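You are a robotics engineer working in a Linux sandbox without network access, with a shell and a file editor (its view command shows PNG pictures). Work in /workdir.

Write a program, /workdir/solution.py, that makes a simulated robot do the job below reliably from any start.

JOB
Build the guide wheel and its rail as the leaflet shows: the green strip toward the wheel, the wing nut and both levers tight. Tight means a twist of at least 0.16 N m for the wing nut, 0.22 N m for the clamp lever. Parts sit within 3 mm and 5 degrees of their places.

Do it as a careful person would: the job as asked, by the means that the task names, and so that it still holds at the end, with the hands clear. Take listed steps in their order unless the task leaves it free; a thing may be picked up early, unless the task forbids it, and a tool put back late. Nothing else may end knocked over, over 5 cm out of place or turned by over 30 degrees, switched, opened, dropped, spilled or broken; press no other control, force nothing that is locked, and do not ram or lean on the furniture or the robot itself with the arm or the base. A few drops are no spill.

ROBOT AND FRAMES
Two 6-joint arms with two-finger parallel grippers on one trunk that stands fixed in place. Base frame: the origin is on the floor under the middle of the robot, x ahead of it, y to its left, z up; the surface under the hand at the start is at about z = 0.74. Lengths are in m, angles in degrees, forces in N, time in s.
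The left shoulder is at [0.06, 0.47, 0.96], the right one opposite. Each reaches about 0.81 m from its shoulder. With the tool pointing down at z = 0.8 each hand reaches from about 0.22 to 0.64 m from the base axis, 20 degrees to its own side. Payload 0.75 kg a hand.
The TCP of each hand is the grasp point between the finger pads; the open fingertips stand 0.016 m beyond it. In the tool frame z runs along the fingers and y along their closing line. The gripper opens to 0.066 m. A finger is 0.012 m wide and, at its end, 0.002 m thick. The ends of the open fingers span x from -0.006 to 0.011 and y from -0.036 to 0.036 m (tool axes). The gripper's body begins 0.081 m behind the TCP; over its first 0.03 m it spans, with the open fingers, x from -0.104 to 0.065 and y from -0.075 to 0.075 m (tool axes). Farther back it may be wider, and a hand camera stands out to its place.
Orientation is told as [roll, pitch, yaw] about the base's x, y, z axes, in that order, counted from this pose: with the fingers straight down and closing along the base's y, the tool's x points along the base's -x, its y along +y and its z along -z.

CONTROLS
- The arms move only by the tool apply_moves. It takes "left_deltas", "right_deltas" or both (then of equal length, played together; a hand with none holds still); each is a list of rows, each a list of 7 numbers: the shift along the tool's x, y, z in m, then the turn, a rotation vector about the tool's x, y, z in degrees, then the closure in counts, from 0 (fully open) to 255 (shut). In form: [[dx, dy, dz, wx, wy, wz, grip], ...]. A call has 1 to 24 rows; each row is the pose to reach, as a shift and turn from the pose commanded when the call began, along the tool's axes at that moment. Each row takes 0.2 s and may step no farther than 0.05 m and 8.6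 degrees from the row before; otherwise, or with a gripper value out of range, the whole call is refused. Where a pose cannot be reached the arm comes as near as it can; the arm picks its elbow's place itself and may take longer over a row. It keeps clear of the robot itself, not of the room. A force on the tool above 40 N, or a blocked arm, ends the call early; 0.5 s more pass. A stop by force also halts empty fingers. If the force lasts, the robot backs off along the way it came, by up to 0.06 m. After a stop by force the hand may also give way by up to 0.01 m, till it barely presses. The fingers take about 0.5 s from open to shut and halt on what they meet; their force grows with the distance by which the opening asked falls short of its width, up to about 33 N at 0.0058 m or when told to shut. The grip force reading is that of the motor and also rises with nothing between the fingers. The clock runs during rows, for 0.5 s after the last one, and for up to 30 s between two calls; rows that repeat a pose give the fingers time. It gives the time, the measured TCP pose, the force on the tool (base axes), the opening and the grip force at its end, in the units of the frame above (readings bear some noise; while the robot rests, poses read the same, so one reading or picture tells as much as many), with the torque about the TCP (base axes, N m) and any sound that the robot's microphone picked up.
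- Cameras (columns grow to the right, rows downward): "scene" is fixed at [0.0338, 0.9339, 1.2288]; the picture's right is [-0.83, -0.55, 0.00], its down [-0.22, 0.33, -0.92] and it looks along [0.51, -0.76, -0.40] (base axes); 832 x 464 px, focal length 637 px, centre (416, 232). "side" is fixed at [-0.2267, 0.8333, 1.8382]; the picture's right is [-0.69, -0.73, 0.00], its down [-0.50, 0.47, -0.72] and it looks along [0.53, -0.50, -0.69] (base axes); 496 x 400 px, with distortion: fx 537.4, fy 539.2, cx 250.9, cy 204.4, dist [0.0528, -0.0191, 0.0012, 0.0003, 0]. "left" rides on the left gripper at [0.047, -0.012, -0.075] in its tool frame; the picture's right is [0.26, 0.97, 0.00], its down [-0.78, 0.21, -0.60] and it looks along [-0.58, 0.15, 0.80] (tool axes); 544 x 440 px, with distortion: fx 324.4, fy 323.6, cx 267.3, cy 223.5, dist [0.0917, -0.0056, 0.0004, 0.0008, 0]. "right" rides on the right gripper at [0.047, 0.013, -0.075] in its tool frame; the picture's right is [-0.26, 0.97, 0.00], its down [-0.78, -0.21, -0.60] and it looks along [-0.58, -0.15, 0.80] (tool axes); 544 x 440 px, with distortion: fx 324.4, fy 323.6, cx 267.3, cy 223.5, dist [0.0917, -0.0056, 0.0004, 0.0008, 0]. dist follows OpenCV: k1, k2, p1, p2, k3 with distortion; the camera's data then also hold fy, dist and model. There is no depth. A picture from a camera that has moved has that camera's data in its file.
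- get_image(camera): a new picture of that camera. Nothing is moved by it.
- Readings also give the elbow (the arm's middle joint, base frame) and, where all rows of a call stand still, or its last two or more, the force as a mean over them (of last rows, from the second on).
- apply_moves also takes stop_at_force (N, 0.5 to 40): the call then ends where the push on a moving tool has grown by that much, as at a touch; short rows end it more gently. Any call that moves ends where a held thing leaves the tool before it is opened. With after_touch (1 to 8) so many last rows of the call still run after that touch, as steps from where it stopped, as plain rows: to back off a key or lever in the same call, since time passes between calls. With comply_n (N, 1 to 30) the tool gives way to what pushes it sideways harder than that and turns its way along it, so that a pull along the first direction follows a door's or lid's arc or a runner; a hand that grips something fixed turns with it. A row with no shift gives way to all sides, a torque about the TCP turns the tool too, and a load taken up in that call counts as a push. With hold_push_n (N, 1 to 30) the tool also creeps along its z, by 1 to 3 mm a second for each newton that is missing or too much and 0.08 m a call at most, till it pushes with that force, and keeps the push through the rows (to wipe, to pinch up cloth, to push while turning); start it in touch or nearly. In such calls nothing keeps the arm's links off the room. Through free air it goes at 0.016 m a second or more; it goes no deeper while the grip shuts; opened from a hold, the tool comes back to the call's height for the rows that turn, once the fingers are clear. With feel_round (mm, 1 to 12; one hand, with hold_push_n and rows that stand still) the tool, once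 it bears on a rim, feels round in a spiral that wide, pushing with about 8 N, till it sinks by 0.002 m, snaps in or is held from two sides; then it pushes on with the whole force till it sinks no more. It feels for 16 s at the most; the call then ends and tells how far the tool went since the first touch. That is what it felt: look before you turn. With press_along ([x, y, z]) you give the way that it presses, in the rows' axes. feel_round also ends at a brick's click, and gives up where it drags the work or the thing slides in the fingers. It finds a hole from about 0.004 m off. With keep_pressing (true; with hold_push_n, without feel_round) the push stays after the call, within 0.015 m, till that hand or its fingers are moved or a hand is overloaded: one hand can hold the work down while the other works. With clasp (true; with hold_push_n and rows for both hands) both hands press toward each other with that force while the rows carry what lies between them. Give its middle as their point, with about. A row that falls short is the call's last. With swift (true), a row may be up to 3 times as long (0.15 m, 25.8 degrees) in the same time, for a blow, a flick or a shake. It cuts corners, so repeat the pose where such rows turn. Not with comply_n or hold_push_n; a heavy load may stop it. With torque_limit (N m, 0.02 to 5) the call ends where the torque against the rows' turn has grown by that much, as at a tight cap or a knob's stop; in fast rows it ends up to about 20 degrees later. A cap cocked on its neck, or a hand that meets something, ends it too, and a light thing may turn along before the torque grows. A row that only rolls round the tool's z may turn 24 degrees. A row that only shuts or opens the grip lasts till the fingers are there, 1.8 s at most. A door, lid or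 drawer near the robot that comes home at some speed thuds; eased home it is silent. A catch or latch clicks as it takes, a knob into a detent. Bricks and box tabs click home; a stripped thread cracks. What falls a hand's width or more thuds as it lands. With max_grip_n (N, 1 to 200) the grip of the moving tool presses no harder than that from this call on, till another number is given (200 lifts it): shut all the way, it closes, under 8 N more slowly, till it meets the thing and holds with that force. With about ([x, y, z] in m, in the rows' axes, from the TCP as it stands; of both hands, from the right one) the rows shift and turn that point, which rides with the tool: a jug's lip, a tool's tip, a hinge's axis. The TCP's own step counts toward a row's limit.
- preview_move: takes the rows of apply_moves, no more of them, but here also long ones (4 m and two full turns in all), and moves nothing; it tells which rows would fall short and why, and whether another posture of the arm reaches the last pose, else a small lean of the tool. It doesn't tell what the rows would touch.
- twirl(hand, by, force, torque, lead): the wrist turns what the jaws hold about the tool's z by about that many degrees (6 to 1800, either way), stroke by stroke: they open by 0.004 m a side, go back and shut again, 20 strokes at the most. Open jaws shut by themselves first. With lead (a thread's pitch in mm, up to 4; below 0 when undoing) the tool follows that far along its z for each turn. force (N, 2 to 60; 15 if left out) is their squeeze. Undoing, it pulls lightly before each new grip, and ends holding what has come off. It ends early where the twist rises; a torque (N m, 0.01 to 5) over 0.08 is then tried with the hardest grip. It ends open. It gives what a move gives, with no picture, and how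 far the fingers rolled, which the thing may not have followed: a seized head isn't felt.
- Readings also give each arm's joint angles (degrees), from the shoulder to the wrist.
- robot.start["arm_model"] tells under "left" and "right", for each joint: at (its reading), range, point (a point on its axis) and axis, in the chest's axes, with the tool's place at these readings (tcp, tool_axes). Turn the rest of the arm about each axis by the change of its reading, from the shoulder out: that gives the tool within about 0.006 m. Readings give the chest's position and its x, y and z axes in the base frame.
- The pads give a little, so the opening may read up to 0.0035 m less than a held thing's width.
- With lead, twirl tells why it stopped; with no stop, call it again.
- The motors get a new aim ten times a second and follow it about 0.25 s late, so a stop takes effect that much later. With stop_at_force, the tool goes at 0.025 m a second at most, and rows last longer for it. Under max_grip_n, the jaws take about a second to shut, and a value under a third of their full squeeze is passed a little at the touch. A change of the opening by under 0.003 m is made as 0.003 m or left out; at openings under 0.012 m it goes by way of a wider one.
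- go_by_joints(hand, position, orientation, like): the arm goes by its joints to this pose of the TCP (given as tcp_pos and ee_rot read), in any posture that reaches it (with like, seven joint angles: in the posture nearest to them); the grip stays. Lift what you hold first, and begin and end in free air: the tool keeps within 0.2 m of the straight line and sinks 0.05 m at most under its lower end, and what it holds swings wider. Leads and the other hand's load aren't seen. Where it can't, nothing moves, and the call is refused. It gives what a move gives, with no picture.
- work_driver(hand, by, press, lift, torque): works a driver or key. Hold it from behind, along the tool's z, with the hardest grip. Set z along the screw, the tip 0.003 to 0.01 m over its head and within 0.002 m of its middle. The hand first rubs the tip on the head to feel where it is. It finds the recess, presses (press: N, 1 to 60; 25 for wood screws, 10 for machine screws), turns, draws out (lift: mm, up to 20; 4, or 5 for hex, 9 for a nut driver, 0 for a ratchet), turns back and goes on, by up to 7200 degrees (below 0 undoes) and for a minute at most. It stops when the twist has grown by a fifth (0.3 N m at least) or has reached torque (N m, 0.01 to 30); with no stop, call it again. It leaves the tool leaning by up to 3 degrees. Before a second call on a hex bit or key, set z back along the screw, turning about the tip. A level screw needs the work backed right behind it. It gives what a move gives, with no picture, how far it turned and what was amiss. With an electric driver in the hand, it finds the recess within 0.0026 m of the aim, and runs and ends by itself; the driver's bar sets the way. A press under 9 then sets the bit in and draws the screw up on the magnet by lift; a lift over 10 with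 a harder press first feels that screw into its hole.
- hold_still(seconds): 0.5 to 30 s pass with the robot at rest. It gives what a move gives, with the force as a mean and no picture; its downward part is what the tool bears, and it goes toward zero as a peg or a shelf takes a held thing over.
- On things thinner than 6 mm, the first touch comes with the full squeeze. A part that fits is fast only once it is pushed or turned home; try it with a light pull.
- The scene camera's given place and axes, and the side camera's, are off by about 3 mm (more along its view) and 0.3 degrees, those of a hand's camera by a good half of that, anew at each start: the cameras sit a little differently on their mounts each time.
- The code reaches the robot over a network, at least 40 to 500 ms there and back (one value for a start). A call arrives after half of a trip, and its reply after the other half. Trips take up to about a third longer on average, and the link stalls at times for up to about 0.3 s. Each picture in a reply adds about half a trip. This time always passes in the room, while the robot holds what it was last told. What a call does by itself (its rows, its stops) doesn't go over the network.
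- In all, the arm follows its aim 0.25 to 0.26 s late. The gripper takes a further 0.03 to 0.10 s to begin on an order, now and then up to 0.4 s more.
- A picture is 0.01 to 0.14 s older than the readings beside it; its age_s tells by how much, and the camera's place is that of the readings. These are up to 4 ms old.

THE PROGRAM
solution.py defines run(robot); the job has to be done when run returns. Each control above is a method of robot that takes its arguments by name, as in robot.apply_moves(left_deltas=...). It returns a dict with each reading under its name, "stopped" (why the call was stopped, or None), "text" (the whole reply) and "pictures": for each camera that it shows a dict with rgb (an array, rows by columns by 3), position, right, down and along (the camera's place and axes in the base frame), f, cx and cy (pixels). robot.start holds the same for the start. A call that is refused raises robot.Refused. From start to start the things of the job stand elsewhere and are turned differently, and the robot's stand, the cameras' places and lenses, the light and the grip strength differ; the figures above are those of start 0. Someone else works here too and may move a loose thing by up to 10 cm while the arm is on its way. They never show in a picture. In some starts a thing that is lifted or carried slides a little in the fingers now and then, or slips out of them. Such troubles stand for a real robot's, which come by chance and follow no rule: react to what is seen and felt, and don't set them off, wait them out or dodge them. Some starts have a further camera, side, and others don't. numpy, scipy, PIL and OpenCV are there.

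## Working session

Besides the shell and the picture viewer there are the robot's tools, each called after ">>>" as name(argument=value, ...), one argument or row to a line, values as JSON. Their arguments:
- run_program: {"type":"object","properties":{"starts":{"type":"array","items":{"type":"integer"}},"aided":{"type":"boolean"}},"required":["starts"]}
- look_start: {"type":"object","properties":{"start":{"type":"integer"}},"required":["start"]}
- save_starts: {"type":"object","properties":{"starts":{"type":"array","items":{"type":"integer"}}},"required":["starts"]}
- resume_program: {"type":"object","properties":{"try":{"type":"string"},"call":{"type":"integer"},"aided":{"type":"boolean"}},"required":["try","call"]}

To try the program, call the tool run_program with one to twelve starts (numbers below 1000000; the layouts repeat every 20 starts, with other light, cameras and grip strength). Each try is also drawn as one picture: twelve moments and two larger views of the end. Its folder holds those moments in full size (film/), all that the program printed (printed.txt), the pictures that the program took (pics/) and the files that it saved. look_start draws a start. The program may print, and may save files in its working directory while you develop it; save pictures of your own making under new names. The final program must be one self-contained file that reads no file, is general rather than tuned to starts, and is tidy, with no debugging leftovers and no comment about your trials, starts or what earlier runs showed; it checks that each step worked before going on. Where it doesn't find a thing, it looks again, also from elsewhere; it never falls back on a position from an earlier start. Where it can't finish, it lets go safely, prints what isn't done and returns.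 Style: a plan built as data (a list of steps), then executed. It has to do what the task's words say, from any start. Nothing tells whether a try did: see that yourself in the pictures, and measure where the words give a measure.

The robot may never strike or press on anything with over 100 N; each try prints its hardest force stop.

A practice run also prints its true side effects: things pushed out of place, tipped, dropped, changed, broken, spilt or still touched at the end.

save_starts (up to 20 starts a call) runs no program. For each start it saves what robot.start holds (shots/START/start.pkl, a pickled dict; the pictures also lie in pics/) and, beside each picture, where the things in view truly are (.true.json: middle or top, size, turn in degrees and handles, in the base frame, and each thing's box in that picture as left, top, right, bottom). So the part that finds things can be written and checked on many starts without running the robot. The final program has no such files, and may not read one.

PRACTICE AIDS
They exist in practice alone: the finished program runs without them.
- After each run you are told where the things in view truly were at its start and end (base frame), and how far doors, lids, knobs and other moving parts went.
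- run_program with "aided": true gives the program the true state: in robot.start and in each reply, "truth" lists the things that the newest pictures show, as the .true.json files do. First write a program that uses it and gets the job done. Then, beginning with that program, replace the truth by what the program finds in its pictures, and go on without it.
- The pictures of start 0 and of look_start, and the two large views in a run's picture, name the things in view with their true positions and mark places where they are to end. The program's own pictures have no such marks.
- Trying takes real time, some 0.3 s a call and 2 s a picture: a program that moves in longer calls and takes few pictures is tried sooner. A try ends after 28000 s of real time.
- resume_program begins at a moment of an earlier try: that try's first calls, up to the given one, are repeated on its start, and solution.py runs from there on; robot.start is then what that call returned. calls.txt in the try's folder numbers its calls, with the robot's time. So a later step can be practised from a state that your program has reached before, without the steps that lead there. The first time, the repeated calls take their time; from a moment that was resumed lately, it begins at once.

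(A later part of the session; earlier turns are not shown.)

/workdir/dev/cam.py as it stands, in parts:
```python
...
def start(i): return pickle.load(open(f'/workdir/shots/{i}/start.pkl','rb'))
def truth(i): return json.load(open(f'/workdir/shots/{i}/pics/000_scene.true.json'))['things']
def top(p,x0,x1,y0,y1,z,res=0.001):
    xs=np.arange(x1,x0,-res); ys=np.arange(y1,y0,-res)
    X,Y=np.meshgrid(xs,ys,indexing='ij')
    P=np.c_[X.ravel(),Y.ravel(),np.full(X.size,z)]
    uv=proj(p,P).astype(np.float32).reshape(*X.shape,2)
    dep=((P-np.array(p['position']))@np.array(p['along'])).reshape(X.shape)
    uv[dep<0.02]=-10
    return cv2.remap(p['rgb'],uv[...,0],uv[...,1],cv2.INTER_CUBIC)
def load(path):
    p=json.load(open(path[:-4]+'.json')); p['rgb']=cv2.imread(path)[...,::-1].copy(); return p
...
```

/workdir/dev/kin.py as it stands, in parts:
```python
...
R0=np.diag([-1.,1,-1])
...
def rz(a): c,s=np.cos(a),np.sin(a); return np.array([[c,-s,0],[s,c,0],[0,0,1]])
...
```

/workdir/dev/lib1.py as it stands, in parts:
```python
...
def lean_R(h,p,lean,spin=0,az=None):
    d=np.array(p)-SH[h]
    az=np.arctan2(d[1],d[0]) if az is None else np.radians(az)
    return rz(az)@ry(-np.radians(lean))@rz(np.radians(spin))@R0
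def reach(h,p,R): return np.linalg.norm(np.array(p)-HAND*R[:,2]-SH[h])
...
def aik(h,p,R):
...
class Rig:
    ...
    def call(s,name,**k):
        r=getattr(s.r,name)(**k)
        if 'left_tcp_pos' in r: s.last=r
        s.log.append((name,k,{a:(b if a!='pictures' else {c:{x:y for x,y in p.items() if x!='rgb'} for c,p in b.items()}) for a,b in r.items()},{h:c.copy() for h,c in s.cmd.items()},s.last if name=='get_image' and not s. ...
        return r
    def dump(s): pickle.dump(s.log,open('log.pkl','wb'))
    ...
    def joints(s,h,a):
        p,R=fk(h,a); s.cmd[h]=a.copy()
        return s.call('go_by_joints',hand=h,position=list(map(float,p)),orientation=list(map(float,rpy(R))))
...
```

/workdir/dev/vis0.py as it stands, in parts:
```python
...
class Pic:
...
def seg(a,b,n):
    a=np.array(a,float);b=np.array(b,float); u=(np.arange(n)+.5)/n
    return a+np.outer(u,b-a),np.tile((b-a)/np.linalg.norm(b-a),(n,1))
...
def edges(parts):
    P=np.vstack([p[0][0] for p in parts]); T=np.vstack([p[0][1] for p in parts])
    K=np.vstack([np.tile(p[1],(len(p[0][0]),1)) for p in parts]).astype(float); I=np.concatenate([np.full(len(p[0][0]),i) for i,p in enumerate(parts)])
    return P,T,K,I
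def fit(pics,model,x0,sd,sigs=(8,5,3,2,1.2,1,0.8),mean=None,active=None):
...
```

View /workdir/start0/pics/000_scene.png

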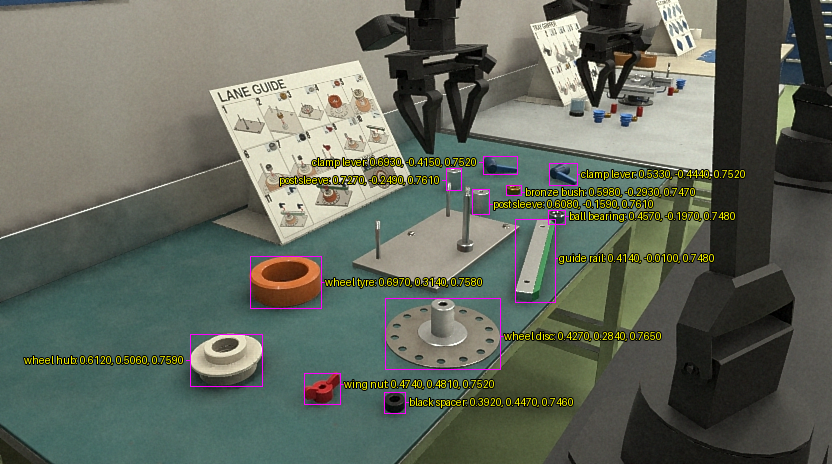

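```bash
cd /workdir; cat dev/sheet.py; ls runs/004_start0/pics | grep png | tr '\n' ' '; ls out; ls runs/003_start0/pics | grep png | tr '\n' ' '; cat shots/0/pics/000_scene.true.json | head -80
```

```text
import sys,cv2,glob,numpy as np,os
# sheet.py rundir [first last] [cols] [scale]
d=sys.argv[1]; a=int(sys.argv[2]) if len(sys.argv)>2 else 0; b=int(sys.argv[3]) if len(sys.argv)>3 else 999
cols=int(sys.argv[4]) if len(sys.argv)>4 else 4; sc=float(sys.argv[5]) if len(sys.argv)>5 else 1
f=[x for x in sorted(glob.glob(d+'/pics/*.png'),key=lambda x:int(os.path.basename(x).split('_')[0])) if not os.path.basename(x).startswith('000_')][a:b]
ims=[]
for k,x in enumerate(f):
    im=cv2.imread(x)
    if im.shape[1]!=544: im=cv2.resize(im,(544,int(544*im.shape[0]/im.shape[1])),interpolation=cv2.INTER_AREA); im=np.vstack([im,np.zeros((440-im.shape[0],544,3),np.uint8)])
    im=cv2.resize(im,None,fx=sc,fy=sc,interpolation=cv2.INTER_AREA)
    cv2.putText(im,f'{a+k}:'+os.path.basename(x)[:-4],(4,16),0,0.55,(0,255,255),1); ims.append(im)
while len(ims)%cols: ims.append(ims[0]*0)
cv2.imwrite('/workdir/out/a.png',np.vstack([np.hstack(ims[k:k+cols]) for k in range(0,len(ims),cols)]))
print(len(f))
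000_left.png 000_right.png 000_scene.png 000_side.png 005_right.png 007_right.png 009_right.png 012_right.png 014_right.png 017_right.png 019_right.png 021_right.png 024_right.png 027_right.png 029_right.png 032_right.png 034_right.png 037_right.png 041_right.png 043_right.png 046_right.png 051_left.png 052_scene.png 057_left.png 059_left.png 062_left.png 064_left.png 067_left.png 070_left.png 072_left.png 075_left.png 077_left.png 080_left.png 082_left.png a.png
b.png
h0.png
h1.png
l7.png
sc0.png
sc12.png
sc18.png
sc6.png
tops.png
000_left.png 000_right.png 000_scene.png 000_side.png 004_right.png 007_right.png 009_right.png 012_right.png 015_right.png 018_right.png 021_left.png 024_left.png 026_left.png 028_left.png {"time_s": 0.0, "things": [{"name": "bronze bush", "centre": [0.598, -0.293, 0.747], "size": [0.032, 0.032, 0.014], "yaw": 45.0, "tilt": 0, "foot_top_z": [0.74, 0.754], "box": [506, 185, 521, 195]}, {"name": "wheel disc", "centre": [0.427, 0.284, 0.765], "size": [0.16, 0.16, 0.05], "yaw": -8.0, "tilt": 0, "foot_top_z": [0.74, 0.79], "box": [385, 298, 500, 369]}, {"name": "wheel tyre", "centre": [0.697, 0.314, 0.758], "size": [0.108, 0.108, 0.036], "yaw": 126.0, "tilt": 0, "foot_top_z": [0.74, 0.776], "box": [250, 256, 321, 308]}, {"name": "wheel hub", "centre": [0.612, 0.506, 0.759], "size": [0.088, 0.088, 0.038], "yaw": -145.0, "tilt": 0, "foot_top_z": [0.74, 0.778], "box": [190, 334, 262, 386]}, {"name": "ball bearing", "centre": [0.457, -0.197, 0.748], "size": [0.032, 0.032, 0.016], "yaw": 131.0, "tilt": 0, "foot_top_z": [0.74, 0.756], "box": [548, 210, 565, 224]}, {"name": "black spacer", "centre": [0.392, 0.447, 0.746], "size": [0.024, 0.024, 0.012], "yaw": 92.0, "tilt": 0, "foot_top_z": [0.74, 0.752], "box": [384, 392, 405, 413]}, {"name": "guide rail",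 "centre": [0.414, -0.01, 0.748], "size": [0.3, 0.035, 0.016], "yaw": -72.0, "tilt": 0, "foot_top_z": [0.74, 0.756], "box": [515, 219, 555, 302]}, {"name": "post sleeve", "centre": [0.727, -0.249, 0.761], "size": [0.033, 0.033, 0.042], "yaw": 106.0, "tilt": 0, "foot_top_z": [0.74, 0.782], "box": [446, 168, 461, 190]}, {"name": "post sleeve", "centre": [0.608, -0.159, 0.761], "size": [0.033, 0.033, 0.042], "yaw": -164.0, "tilt": 0, "foot_top_z": [0.74, 0.782], "box": [472, 189, 489, 214]}, {"name": "wing nut", "centre": [0.474, 0.481, 0.752], "size": [0.048, 0.024, 0.025], "yaw": 76.0, "tilt": 0, "foot_top_z": [0.74, 0.765], "box": [304, 373, 340, 404]}, {"name": "clamp lever", "centre": [0.533, -0.444, 0.752], "size": [0.078, 0.032, 0.043], "yaw": 165.0, "tilt": 95, "foot_top_z": [0.73, 0.775], "box": [549, 163, 577, 185]}, {"name": "clamp lever", "centre": [0.693, -0.415, 0.752], "size": [0.078, 0.032, 0.043], "yaw": -139.0, "tilt": 95, "foot_top_z": [0.73, 0.775], "box": [483, 156, 517, 174]}]}
```

```bash
cd /workdir; python3 dev/sheet.py runs/004_start0 0 16 4 0.9; cp out/a.png out/b.png; python3 dev/sheet.py runs/004_start0 16 32 4 0.9
```

```text
16
14
```

View /workdir/out/b.png

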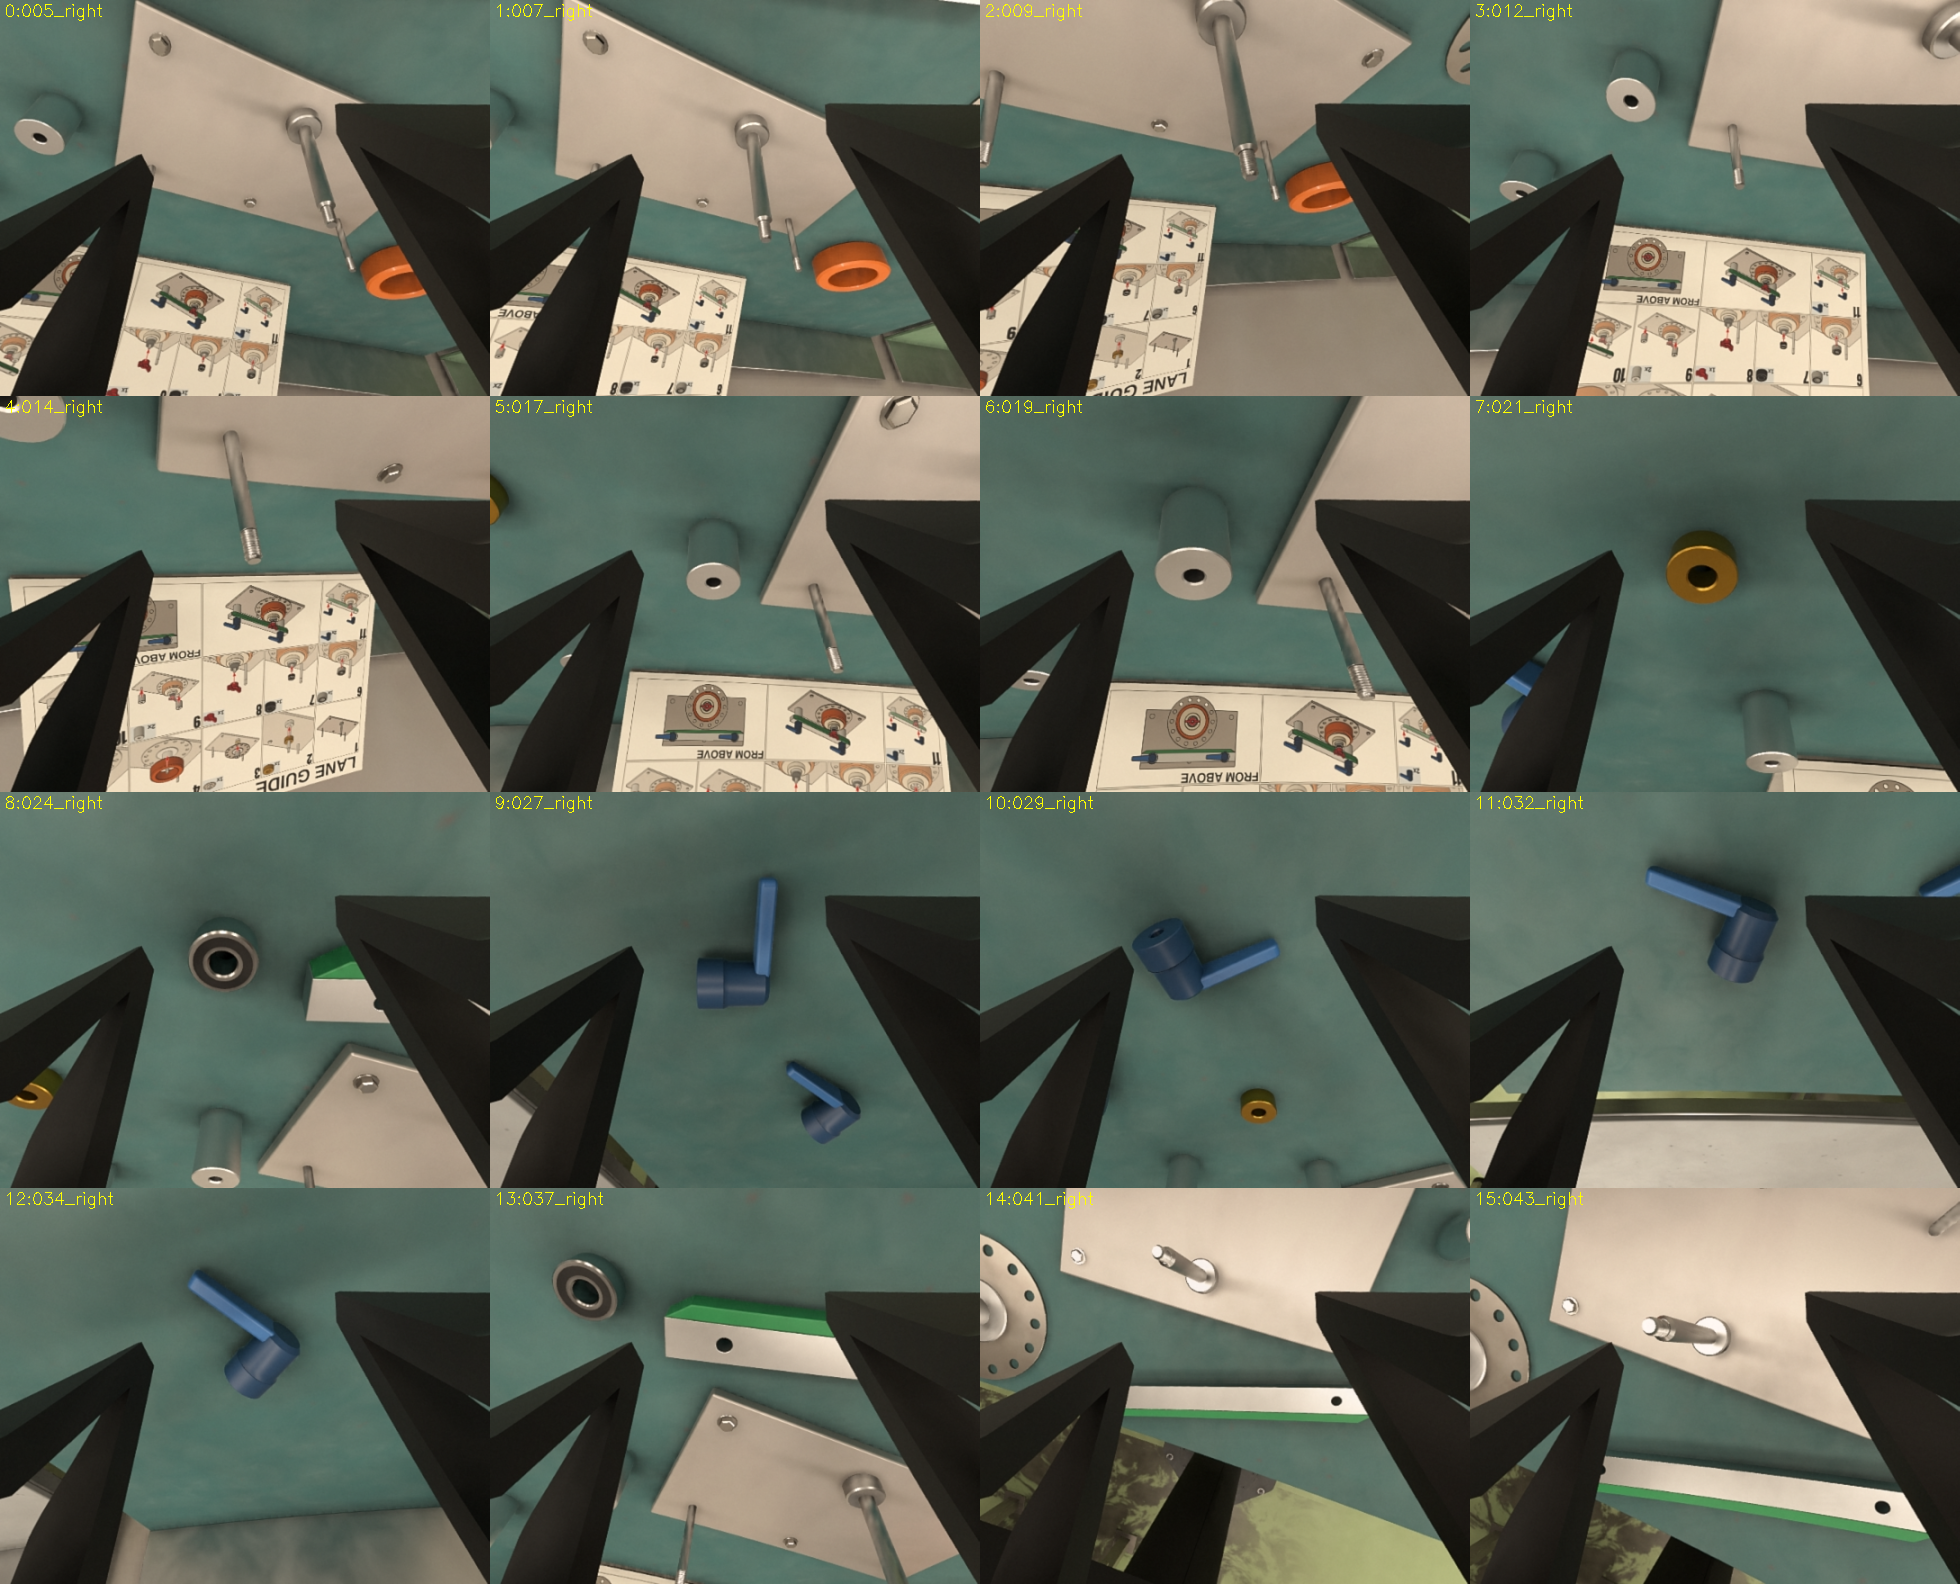

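View /workdir/out/a.png

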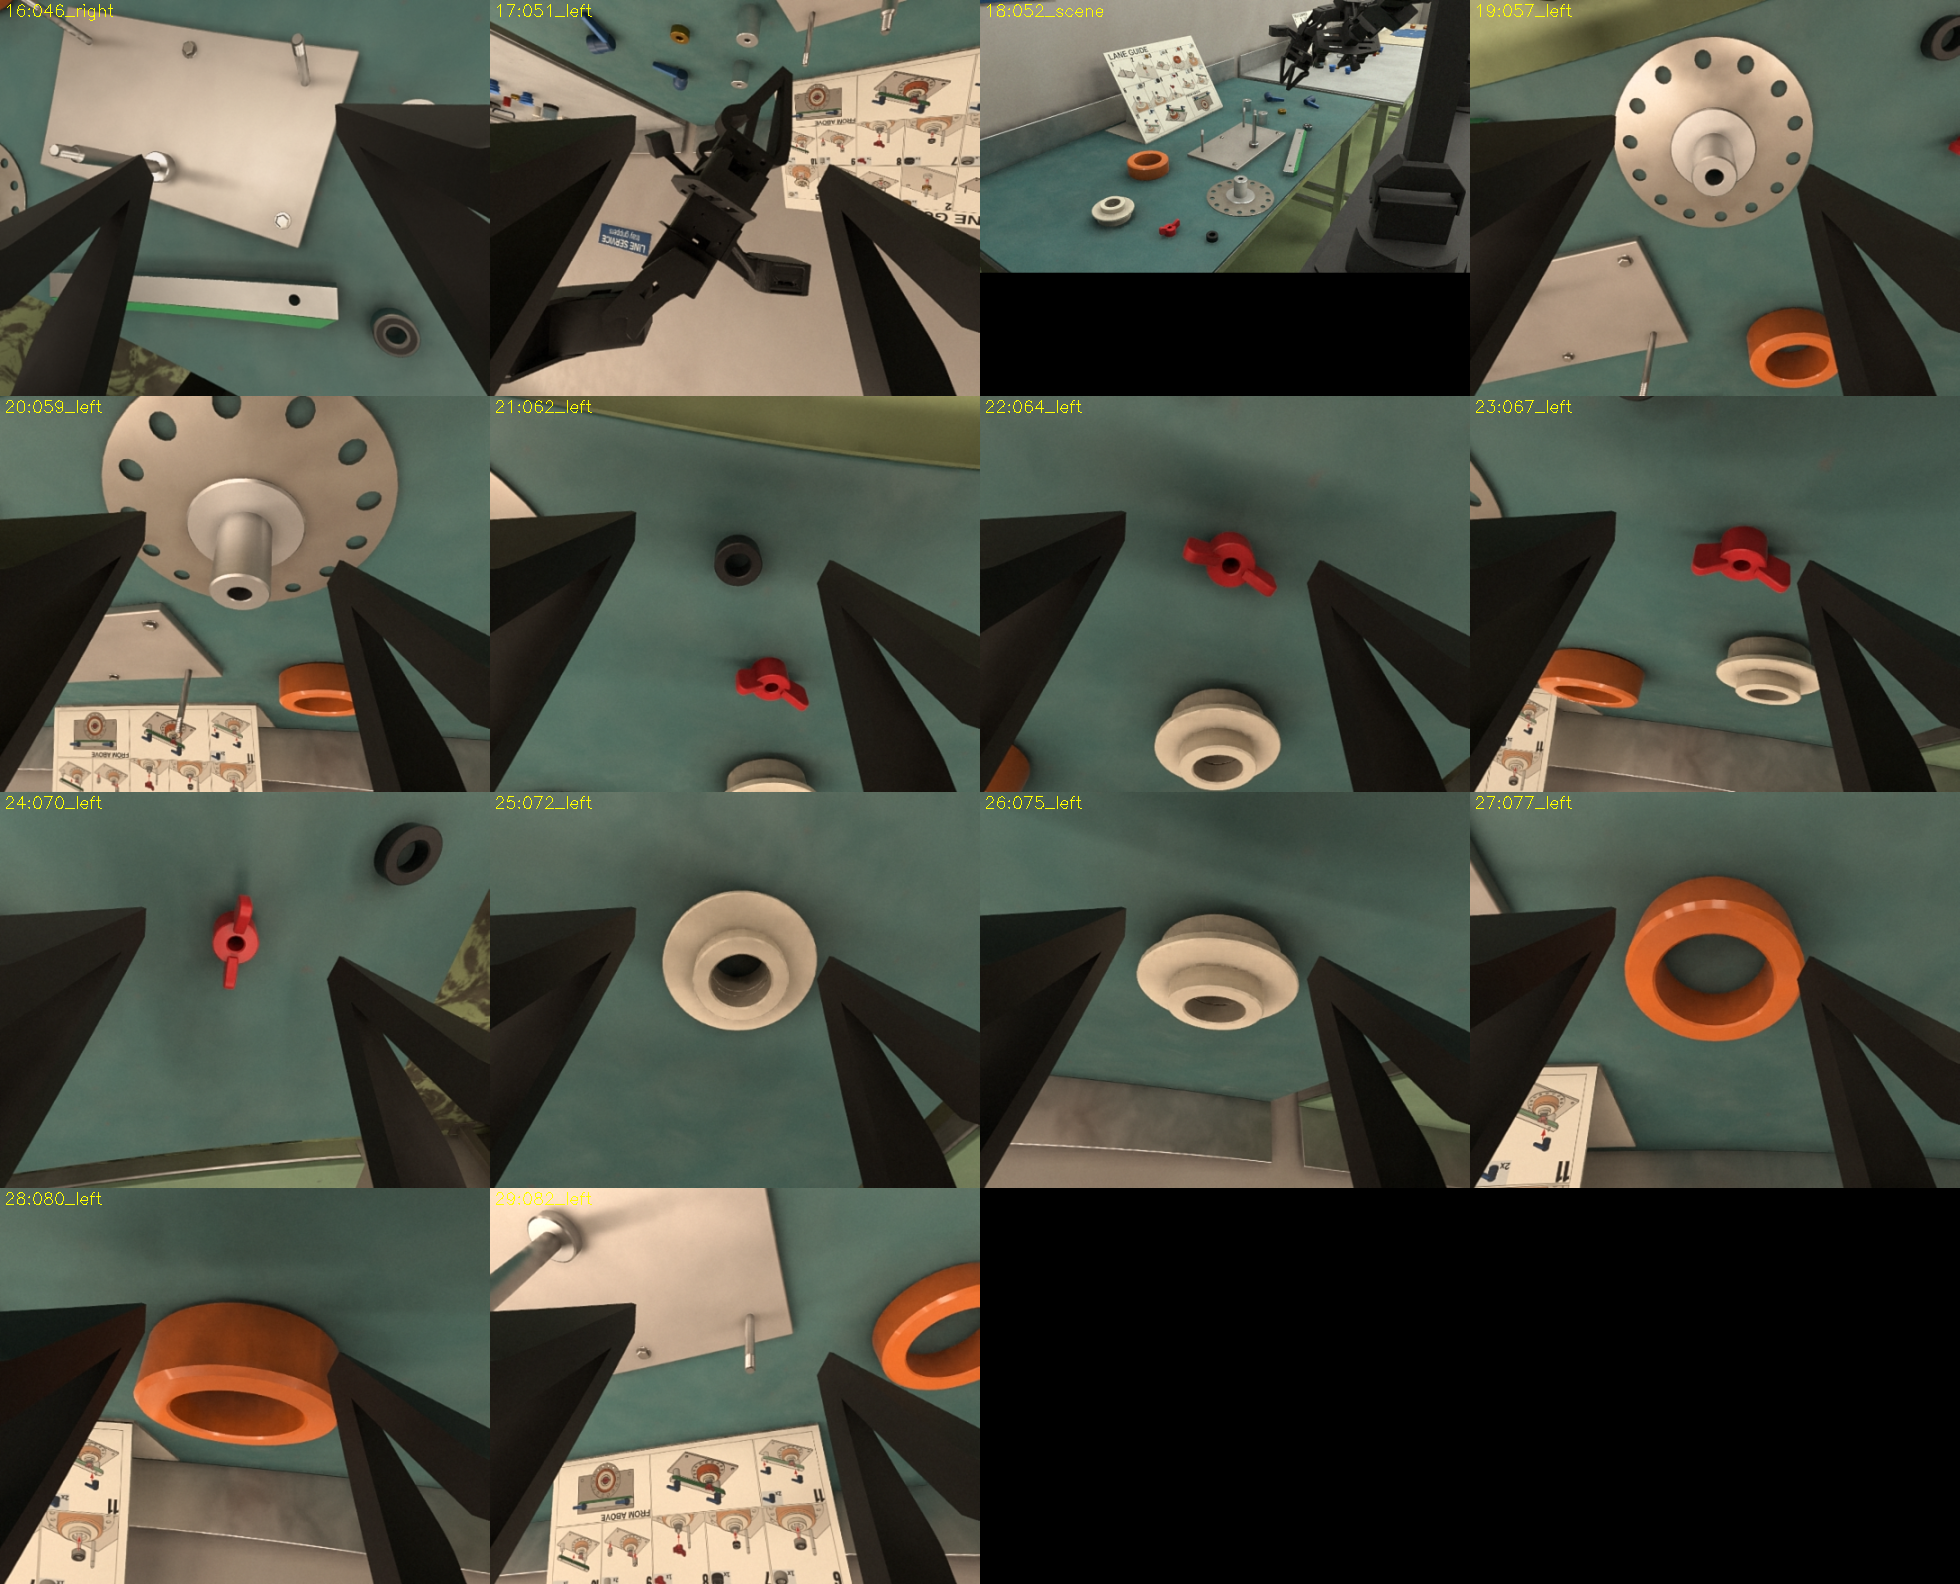

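```bash
cd /workdir/dev; cat > pl1.py <<'E'
from vis0 import *
import cam
zp=0.008
def plate(D=(-.035,.135,.15)):
    x0,x1,w=D; c=[[x0,-w,zp],[x1,-w,zp],[x1,w,zp],[x0,w,zp]]
    return edges([(seg(c[i],c[(i+1)%4],n),RED) for i,n in enumerate((30,50,30,50))])
def coarse(p):
    t=cam.top(p,.2,.9,-.45,.45,0.748,0.004).astype(float)
    m=((t[...,0]>0.88*t[...,1])&(t.sum(2)>150)).astype(np.float32)-((t[...,0]<0.8*t[...,1])).astype(np.float32)
    k=-np.ones((42+10,75+10),np.float32); k[5:-5,5:-5]=0.5
    s=cv2.matchTemplate(m,k,cv2.TM_CCORR); i,j=np.unravel_index(s.argmax(),s.shape)
    return np.array([.9-(i+26)*.004-.05,.45-(j+42.5)*.004]),s.max()
out={}
for i in range(20):
    st=cam.start(i); r=[]
    for c in ('scene','side'):
        p=st['pictures'][c]; xy,s=coarse(p); pic=Pic(p)
        def model(x,k):
            R=rz(x[2]); return *plate(),R.T@pic.R,R.T@(pic.t-[x[0],x[1],.74])
        x,C,info=fit([pic],model,[*xy,0],[.02,.02,.05],sigs=(6,5,3,2,1.5,1))
        r.append([*x[:2],np.degrees(x[2]),info[0][3].mean()])
    r=np.array(r); a=r[np.argmax(r[:,3])][:2] if np.abs(r[0,:2]-r[1,:2]).max()>.03 else r[:,:2].mean(0); out[i]=a
    d=lambda h,p:np.hypot(*(np.array(p[:2])-SH[h][:2]))
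    T={}
    for t in cam.truth(i): T.setdefault(t['name'].split()[-1],[]).append(t)
    print(i,np.round(a,3).tolist(),'yaw',r[:,2].round(1),'dif',np.round((r[0,:2]-r[1,:2])*1e3),'axle L/R %.3f %.3f'%(d('left',a),d('right',a)),'stud %.3f %.3f'%(d('left',a+[.105,.115]),d('right',a+[.105,-.115])),' '.join(k[:4]+':'+','.join('%.2f'%d('left' if k in('disc','tyre','hub','spacer','nut') else 'right',t['centre']) for t in v) for k,v in T.items()))
pickle.dump(out,open('axles.pkl','wb'))
for i in range(20):
    print(i,[(t['name'].split()[-1],t['centre'][:2],t['yaw']) for t in cam.truth(i) if t['name'].split()[-1] in('rail','lever')])
E
python3 pl1.py
```

```text
0 [0.534, 0.03] yaw [ 0.1 -0. ] dif [ 2. -9.] axle L/R 0.647 0.689 stud 0.664 0.695 bush:0.57 disc:0.41 tyre:0.66 hub:0.55 bear:0.48 spac:0.33 rail:0.58 slee:0.70,0.63 nut:0.41 leve:0.47,0.64
1 [0.534, -0.009] yaw [-0.  0.] dif [-2.  9.] axle L/R 0.674 0.661 stud 0.684 0.675 bush:0.45 disc:0.47 tyre:0.74 hub:0.50 bear:0.35 spac:0.64 rail:0.47 slee:0.54,0.60 nut:0.38 leve:0.71,0.63
2 [0.427, 0.042] yaw [-0.1 -0.1] dif [-2. -3.] axle L/R 0.564 0.630 stud 0.566 0.617 bush:0.56 disc:0.36 tyre:0.48 hub:0.52 bear:0.43 spac:0.50 rail:0.48 slee:0.32,0.31 nut:0.32 leve:0.45,0.64
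3 [0.483, -0.063] yaw [ 0.  -0.1] dif [ 2. -5.] axle L/R 0.681 0.587 stud 0.674 0.604 bush:0.37 disc:0.33 tyre:0.53 hub:0.46 bear:0.55 spac:0.69 rail:0.47 slee:0.55,0.32 nut:0.53 leve:0.51,0.46
4 [0.428, -0.112] yaw [0.1 0.1] dif [ -4. -43.] axle L/R 0.689 0.513 stud 0.665 0.532 bush:0.60 disc:0.41 tyre:0.60 hub:0.68 bear:0.28 spac:0.22 rail:0.45 slee:0.45,0.30 nut:0.26 leve:0.34,0.43 leaf:0.77
5 [0.483, -0.005] yaw [-0. -0.] dif [-2.  8.] axle L/R 0.636 0.628 stud 0.639 0.633 bush:0.47 disc:0.42 tyre:0.63 hub:0.61 bear:0.44 spac:0.50 rail:0.51 slee:0.72,0.42 nut:0.46 leve:0.67,0.34
6 [0.426, -0.012] yaw [-0.4  0.2] dif [-6. -0.] axle L/R 0.605 0.586 stud 0.597 0.582 bush:0.48 disc:0.36 tyre:0.53 hub:0.61 bear:0.32 spac:0.33 rail:0.49 slee:0.60,0.41 nut:0.43 leve:0.43,0.68
7 [0.443, 0.039] yaw [0.2 0.2] dif [-296.   34.] axle L/R 0.577 0.637 stud 0.581 0.627 bush:0.41 disc:0.29 tyre:0.58 hub:0.60 bear:0.49 spac:0.42 rail:0.52 slee:0.80,0.41 nut:0.49 leve:0.36,0.52
8 [0.531, -0.11] yaw [ 0.2 -0.2] dif [-11.   2.] axle L/R 0.747 0.593 stud 0.740 0.626 bush:0.35 disc:0.54 tyre:0.67 hub:0.48 bear:0.31 spac:0.58 rail:0.52 slee:0.35,0.56 nut:0.39 leve:0.66,0.55
9 [0.431, -0.008] yaw [-0.2 -0.1] dif [ 5. 45.] axle L/R 0.605 0.593 stud 0.599 0.589 bush:0.34 disc:0.32 tyre:0.63 hub:0.50 bear:0.51 spac:0.32 rail:0.48 slee:0.66,0.34 nut:0.25 leve:0.45,0.31
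10 [0.482, 0.0] yaw [-0.2  0.1] dif [-7. -3.] axle L/R 0.631 0.632 stud 0.635 0.635 bush:0.44 disc:0.45 tyre:0.52 hub:0.59 bear:0.30 spac:0.63 rail:0.52 slee:0.37,0.72 nut:0.28 leve:0.43,0.54
11 [0.426, -0.059] yaw [ 0.1 -0.1] dif [ 0. -3.] axle L/R 0.643 0.550 stud 0.627 0.556 bush:0.44 disc:0.42 tyre:0.62 hub:0.64 bear:0.41 spac:0.45 rail:0.38 slee:0.48,0.29 nut:0.32 leve:0.52,0.54
12 [0.431, 0.044] yaw [ 0.2 -1.9] dif [-292.  -17.] axle L/R 0.564 0.634 stud 0.568 0.621 bush:0.52 disc:0.31 tyre:0.54 hub:0.28 bear:0.34 spac:0.41 rail:0.50 slee:0.67,0.61 nut:0.54 leve:0.46,0.35
13 [0.429, -0.015] yaw [-0.2  0.2] dif [17.  9.] axle L/R 0.609 0.585 stud 0.601 0.583 bush:0.27 disc:0.34 tyre:0.52 hub:0.56 bear:0.39 spac:0.31 rail:0.43 slee:0.24,0.47 nut:0.70 leve:0.61,0.46
14 [0.477, 0.09] yaw [-0.2  0.1] dif [-2.  4.] axle L/R 0.564 0.698 stud 0.585 0.686 bush:0.49 disc:0.37 tyre:0.56 hub:0.57 bear:0.69 spac:0.47 rail:0.34 slee:0.51,0.54 nut:0.40 leve:0.52,0.62
15 [0.477, 0.049] yaw [-0.  -0.2] dif [-5. 18.] axle L/R 0.592 0.666 stud 0.605 0.660 bush:0.39 disc:0.38 tyre:0.59 hub:0.48 bear:0.57 spac:0.62 rail:0.51 slee:0.61,0.40 nut:0.48 leve:0.71,0.49
16 [0.477, -0.064] yaw [-0.3 -0.1] dif [-2.  8.] axle L/R 0.678 0.582 stud 0.669 0.597 bush:0.52 disc:0.46 tyre:0.58 hub:0.62 bear:0.29 spac:0.51 rail:0.54 slee:0.28,0.36 nut:0.40 leve:0.41,0.58
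17 [0.486, 0.038] yaw [ 0.1 -0.1] dif [ 3. -2.] axle L/R 0.607 0.663 stud 0.619 0.660 bush:0.69 disc:0.40 tyre:0.55 hub:0.58 bear:0.45 spac:0.33 rail:0.49 slee:0.51,0.41 nut:0.33 leve:0.54,0.55
18 [0.481, -0.009] yaw [0.1 0.1] dif [  9. -14.] axle L/R 0.638 0.624 stud 0.640 0.630 bush:0.52 disc:0.41 tyre:0.60 hub:0.58 bear:0.43 spac:0.52 rail:0.56 slee:0.49,0.68 nut:0.36 leve:0.69,0.38
19 [0.522, -0.057] yaw [-0.2  0.3] dif [ 12. -41.] axle L/R 0.700 0.620 stud 0.700 0.641 bush:0.31 disc:0.48 tyre:0.66 hub:0.69 bear:0.36 spac:0.64 rail:0.54 slee:0.48,0.46 nut:0.41 leve:0.58,0.73
0 [('rail', [0.414, -0.01], -72.0), ('lever', [0.533, -0.444], 165.0), ('lever', [0.693, -0.415], -139.0)]
1 [('rail', [0.408, -0.152], 104.0), ('lever', [0.723, -0.207], 92.0), ('lever', [0.681, -0.385], -28.0)]
2 [('rail', [0.433, -0.172], -3.0), ('lever', [0.462, -0.275], 175.0), ('lever', [0.687, -0.32], -35.0)]
3 [('rail', [0.397, -0.136], -92.0), ('lever', [0.52, -0.259], -166.0), ('lever', [0.51, -0.392], -60.0)]
4 [('rail', [0.473, -0.304], 0.0), ('lever', [0.39, -0.563], -15.0), ('lever', [0.478, -0.378], -11.0)]
5 [('rail', [0.5, -0.218], -169.0), ('lever', [0.726, -0.434], -112.0), ('lever', [0.396, -0.47], -66.0)]
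6 [('rail', [0.487, -0.24], -2.0), ('lever', [0.331, -0.134], 89.0), ('lever', [0.612, -0.079], -42.0)]
7 [('rail', [0.482, -0.163], 2.0), ('lever', [0.422, -0.451], 96.0), ('lever', [0.578, -0.471], 128.0)]
8 [('rail', [0.565, -0.344], -6.0), ('lever', [0.691, -0.261], 113.0), ('lever', [0.598, -0.573], 94.0)]
9 [('rail', [0.452, -0.2], -9.0), ('lever', [0.312, -0.098], 34.0), ('lever', [0.371, -0.473], -44.0)]
10 [('rail', [0.508, -0.203], 9.0), ('lever', [0.481, -0.545], -66.0), ('lever', [0.599, -0.436], 174.0)]
11 [('rail', [0.359, -0.232], 87.0), ('lever', [0.558, -0.304], 46.0), ('lever', [0.595, -0.536], -88.0)]
12 [('rail', [0.455, -0.156], 0.0), ('lever', [0.461, -0.251], 130.0), ('lever', [0.344, -0.264], -92.0)]
13 [('rail', [0.421, -0.23], -10.0), ('lever', [0.629, -0.264], -77.0), ('lever', [0.364, -0.128], -46.0)]
14 [('rail', [0.362, -0.311], -79.0), ('lever', [0.348, -0.034], 101.0), ('lever', [0.668, -0.33], 101.0)]
15 [('rail', [0.467, -0.16], -6.0), ('lever', [0.629, -0.053], 156.0), ('lever', [0.541, -0.381], 70.0)]
16 [('rail', [0.562, -0.275], 179.0), ('lever', [0.459, -0.554], -90.0), ('lever', [0.641, -0.423], 14.0)]
17 [('rail', [0.551, -0.451], 178.0), ('lever', [0.366, -0.022], 74.0), ('lever', [0.55, -0.225], -35.0)]
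18 [('rail', [0.606, -0.341], 177.0), ('lever', [0.63, -0.09], 162.0), ('lever', [0.379, -0.265], 98.0)]
19 [('rail', [0.559, -0.251], 4.0), ('lever', [0.626, -0.338], 97.0), ('lever', [0.777, -0.326], -76.0)]
```

```bash
cd /workdir; cat runs/004_start0/pics/005_right.json; echo; python3 - <<'E'
import pickle,numpy as np
s=pickle.load(open('shots/0/start.pkl','rb'))
print({k:v for k,v in s['pictures']['right'].items() if k!='rgb'})
print([k for k in s]); print(s['arm_model']['right'])
E
cat > solution.py <<'E'
import sys; sys.path.insert(0,'/workdir/dev')
from lib1 import *
import cam
CAM={'left':np.array([.047,-.012,-.075]),'right':np.array([.047,.013,-.075])}
def run(robot):
    g=Rig(robot); rng=np.random.default_rng(2)
    ax=pickle.load(open('/workdir/dev/axles.pkl','rb'))
    i=min(range(20),key=lambda i:np.abs(np.array(cam.start(i)['right_tcp_pos'])-robot.start['right_tcp_pos']).sum()+np.abs(np.array(cam.start(i)['left_tcp_pos'])-robot.start['left_tcp_pos']).sum())
    A=np.r_[ax[i],.74]; print('layout',i,A)
    for h in ('left','right'):
        sg=1 if h=='left' else -1
        g.joints(h,aik(h,[0.3,sg*0.45,1.0],R0))
    for h in ('right','left'):
        sg=1 if h=='left' else -1
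        n=0
        while n<22:
            p=np.array([rng.uniform(.3,.68),A[1]+sg*rng.uniform(-0.08,.35),rng.uniform(.93,1.08)])
            R=lean_R(h,p,rng.uniform(-10,45),rng.uniform(-150,150)); R=rz(rng.uniform(-.7,.7))@R
            if not 0.3<reach(h,p,R)<0.597: continue
            c=(A+[.05,0,.02]-p-R@CAM[h])@R
            d=c/np.linalg.norm(c); want=np.array([-.58,.15*sg,.8])-.25*np.array([-.78,.21*sg,-.6]); want/=np.linalg.norm(want)
            if d@want<np.cos(np.radians(13)): continue
            a=aik(h,p,R)
            if abs(a[4])<.2 or abs(a[3])>2: continue
            try: g.joints(h,a)
            except robot.Refused as e: print('refused',p,np.degrees(a),e); continue
            if n%2: g.joints(h,a+np.radians(rng.uniform(-2,2,6)))
            g.call('hold_still',seconds=0.5)
            g.call('get_image',camera=h); n+=1
        g.joints(h,aik(h,[0.3,sg*0.45,1.0],R0))
    g.dump()
E
```

```text
{"position": [0.424, -0.0835, 0.9827], "right": [-0.4602, 0.8868, 0.0405], "down": [0.6403, 0.2999, 0.7071], "along": [0.6149, 0.3514, -0.7059], "f": 324.4, "cx": 267.3, "cy": 223.5, "fy": 323.6, "dist": [0.0917, -0.0056, 0.0004, 0.0008, 0], "model": "radial", "age_s": 0.042}
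{'position': array([ 0.3005, -0.046 ,  1.1062]), 'right': array([ 0.2528,  0.9674, -0.0151]), 'down': array([ 0.7818, -0.1951,  0.5922]), 'along': array([ 0.5699, -0.1615, -0.8057]), 'f': 324.4, 'cx': 267.3, 'cy': 223.5, 'fy': 323.6, 'dist': array([ 0.0917, -0.0056,  0.0004,  0.0008,  0.    ]), 'model': 'radial', 'age_s': 0.025}
['stopped', 'text', 'clock', 'left_tcp_pos', 'left_ee_rot', 'left_force', 'left_torque', 'left_grip_width', 'left_finger_force', 'left_joint angles', 'left_elbow', 'right_tcp_pos', 'right_ee_rot', 'right_force', 'right_torque', 'right_grip_width', 'right_finger_force', 'right_joint angles', 'right_elbow', 'chest position', 'chest axes', 'pictures', 'arm_model']
{'at': [54.97, 31.45, 0.0, 49.9, 0.02, 99.68, 54.7], 'range': [[-175.0, 175.0], [-104.0, 70.0], [0.0, 0.0], [2.0, 178.0], [-175.0, 175.0], [-105.0, 126.0], [-175.0, 175.0]], 'point': [[0.06, -0.47, -0.048], [0.06, -0.47, 0.0], [0.06, -0.47, 0.0], [0.179, -0.3002, 0.2249], [0.2925, -0.1383, 0.255], [0.3492, -0.0574, 0.27], [0.3481, -0.0589, 0.1653]], 'axis': [[0.0, 0.0, 1.0], [-0.8189, 0.574, 0.0], [0.0, 0.0, 0.0], [-0.8189, 0.574, 0.0], [0.5674, 0.8096, 0.1504], [-0.8189, 0.5739, 0.0003], [-0.0105, -0.0145, -0.9998]], 'slides': [False, False, False, False, False, False, False], 'tcp': [0.3472, -0.0602, 0.0703], 'tool_axes': [[-0.9999, -0.004, 0.0098], [-0.0041, 0.9999, -0.0144], [-0.0097, -0.0145, -0.9998]]}
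```

>>> run_program(
  starts=[0,8,14],
)

```text
start 0: the program ran to its end; ended at 230 s after 158 calls; force stops 0; side effects: none; picture: runs/008_start0/film.png
truly, at the start (base frame, m): bronze bush middle [0.598, -0.293, 0.747], turned 45.0 degrees; wheel disc middle [0.427, 0.284, 0.765], turned -8.0 degrees; wheel tyre middle [0.697, 0.314, 0.758], turned 126.0 degrees; wheel hub middle [0.612, 0.506, 0.759], turned -145.0 degrees; ball bearing middle [0.457, -0.197, 0.748], turned 131.0 degrees; black spacer middle [0.392, 0.447, 0.746], turned 92.0 degrees; guide rail middle [0.414, -0.01, 0.748], turned -72.0 degrees; post sleeve middle [0.727, -0.249, 0.761], turned 106.0 degrees; post sleeve middle [0.608, -0.159, 0.761], turned -164.0 degrees; wing nut middle [0.474, 0.481, 0.752], turned 76.0 degrees; clamp lever middle [0.533, -0.444, 0.752], turned 165.0 degrees; clamp lever middle [0.693, -0.415, 0.752], turned -139.0 degrees
truly, at the end (base frame, m): bronze bush middle [0.598, -0.293, 0.747], turned 45.0 degrees; wheel disc middle [0.427, 0.284, 0.765], turned -8.0 degrees; wheel tyre middle [0.697, 0.314, 0.758], turned 126.0 degrees; wheel hub middle [0.612, 0.506, 0.759], turned -145.0 degrees; ball bearing middle [0.457, -0.197, 0.748], turned 131.0 degrees; black spacer middle [0.392, 0.447, 0.746], turned 92.0 degrees; guide rail middle [0.414, -0.01, 0.748], turned -72.0 degrees; post sleeve middle [0.727, -0.249, 0.761], turned 106.0 degrees; post sleeve middle [0.608, -0.159, 0.761], turned -164.0 degrees; wing nut middle [0.474, 0.481, 0.752], turned 76.0 degrees; clamp lever middle [0.533, -0.444, 0.752], turned 165.0 degrees; clamp lever middle [0.693, -0.415, 0.752], turned -139.0 degrees
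layout 0 [0.53 0.03 0.74]

start 8: the program ran to its end; ended at 166 s after 158 calls; force stops 0; side effects: none; picture: runs/008_start8/film.png
truly, at the start (base frame, m): bronze bush middle [0.371, -0.316, 0.747], turned 131.0 degrees; wheel disc middle [0.514, 0.172, 0.765], turned -91.0 degrees; wheel tyre middle [0.701, 0.26, 0.758], turned 41.0 degrees; wheel hub middle [0.532, 0.4, 0.759], turned -24.0 degrees; ball bearing middle [0.367, -0.404, 0.748], turned 31.0 degrees; black spacer middle [0.41, 0.005, 0.746], turned -166.0 degrees; guide rail middle [0.565, -0.344, 0.748], turned -6.0 degrees; post sleeve middle [0.406, -0.542, 0.761], turned -64.0 degrees; post sleeve middle [0.621, -0.437, 0.761], turned -30.0 degrees; wing nut middle [0.416, 0.311, 0.752], turned 1.0 degrees; clamp lever middle [0.691, -0.261, 0.752], turned 113.0 degrees; clamp lever middle [0.598, -0.573, 0.752], turned 94.0 degrees
truly, at the end (base frame, m): bronze bush middle [0.371, -0.316, 0.747], turned 131.0 degrees; wheel disc middle [0.514, 0.172, 0.765], turned -91.0 degrees; wheel tyre middle [0.701, 0.26, 0.758], turned 41.0 degrees; wheel hub middle [0.532, 0.4, 0.759], turned -24.0 degrees; ball bearing middle [0.367, -0.404, 0.748], turned 31.0 degrees; black spacer middle [0.41, 0.005, 0.746], turned -166.0 degrees; guide rail middle [0.565, -0.344, 0.748], turned -6.0 degrees; post sleeve middle [0.406, -0.542, 0.761], turned -64.0 degrees; post sleeve middle [0.621, -0.437, 0.761], turned -30.0 degrees; wing nut middle [0.416, 0.311, 0.752], turned 1.0 degrees; clamp lever middle [0.691, -0.261, 0.752], turned 113.0 degrees; clamp lever middle [0.598, -0.573, 0.752], turned 94.0 degrees
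layout 8 [ 0.53 -0.11  0.74]

start 14: the program ran to its end; ended at 185 s after 158 calls; force stops 0; side effects: none; picture: runs/008_start14/film.png
truly, at the start (base frame, m): bronze bush middle [0.543, -0.395, 0.747], turned -44.0 degrees; wheel disc middle [0.401, 0.339, 0.765], turned -75.0 degrees; wheel tyre middle [0.619, 0.405, 0.758], turned -158.0 degrees; wheel hub middle [0.619, 0.561, 0.759], turned 16.0 degrees; ball bearing middle [0.683, -0.179, 0.748], turned -138.0 degrees; black spacer middle [0.517, 0.589, 0.746], turned 123.0 degrees; guide rail middle [0.362, -0.311, 0.748], turned -79.0 degrees; post sleeve middle [0.526, -0.257, 0.761], turned -8.0 degrees; post sleeve middle [0.513, -0.185, 0.761], turned 71.0 degrees; wing nut middle [0.457, 0.513, 0.752], turned 69.0 degrees; clamp lever middle [0.348, -0.034, 0.752], turned 101.0 degrees; clamp lever middle [0.668, -0.33, 0.752], turned 101.0 degrees
truly, at the end (base frame, m): bronze bush middle [0.543, -0.395, 0.747], turned -44.0 degrees; wheel disc middle [0.401, 0.339, 0.765], turned -75.0 degrees; wheel tyre middle [0.619, 0.405, 0.758], turned -158.0 degrees; wheel hub middle [0.619, 0.561, 0.759], turned 16.0 degrees; ball bearing middle [0.683, -0.179, 0.748], turned -138.0 degrees; black spacer middle [0.517, 0.589, 0.746], turned 123.0 degrees; guide rail middle [0.362, -0.311, 0.748], turned -79.0 degrees; post sleeve middle [0.526, -0.257, 0.761], turned -8.0 degrees; post sleeve middle [0.513, -0.185, 0.761], turned 71.0 degrees; wing nut middle [0.457, 0.513, 0.752], turned 69.0 degrees; clamp lever middle [0.348, -0.034, 0.752], turned 101.0 degrees; clamp lever middle [0.668, -0.33, 0.752], turned 101.0 degrees
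layout 14 [0.48 0.09 0.74]
```

```bash
cd /workdir; python3 dev/sheet.py runs/008_start8 0 44 8 0.45
```

```text
44
```

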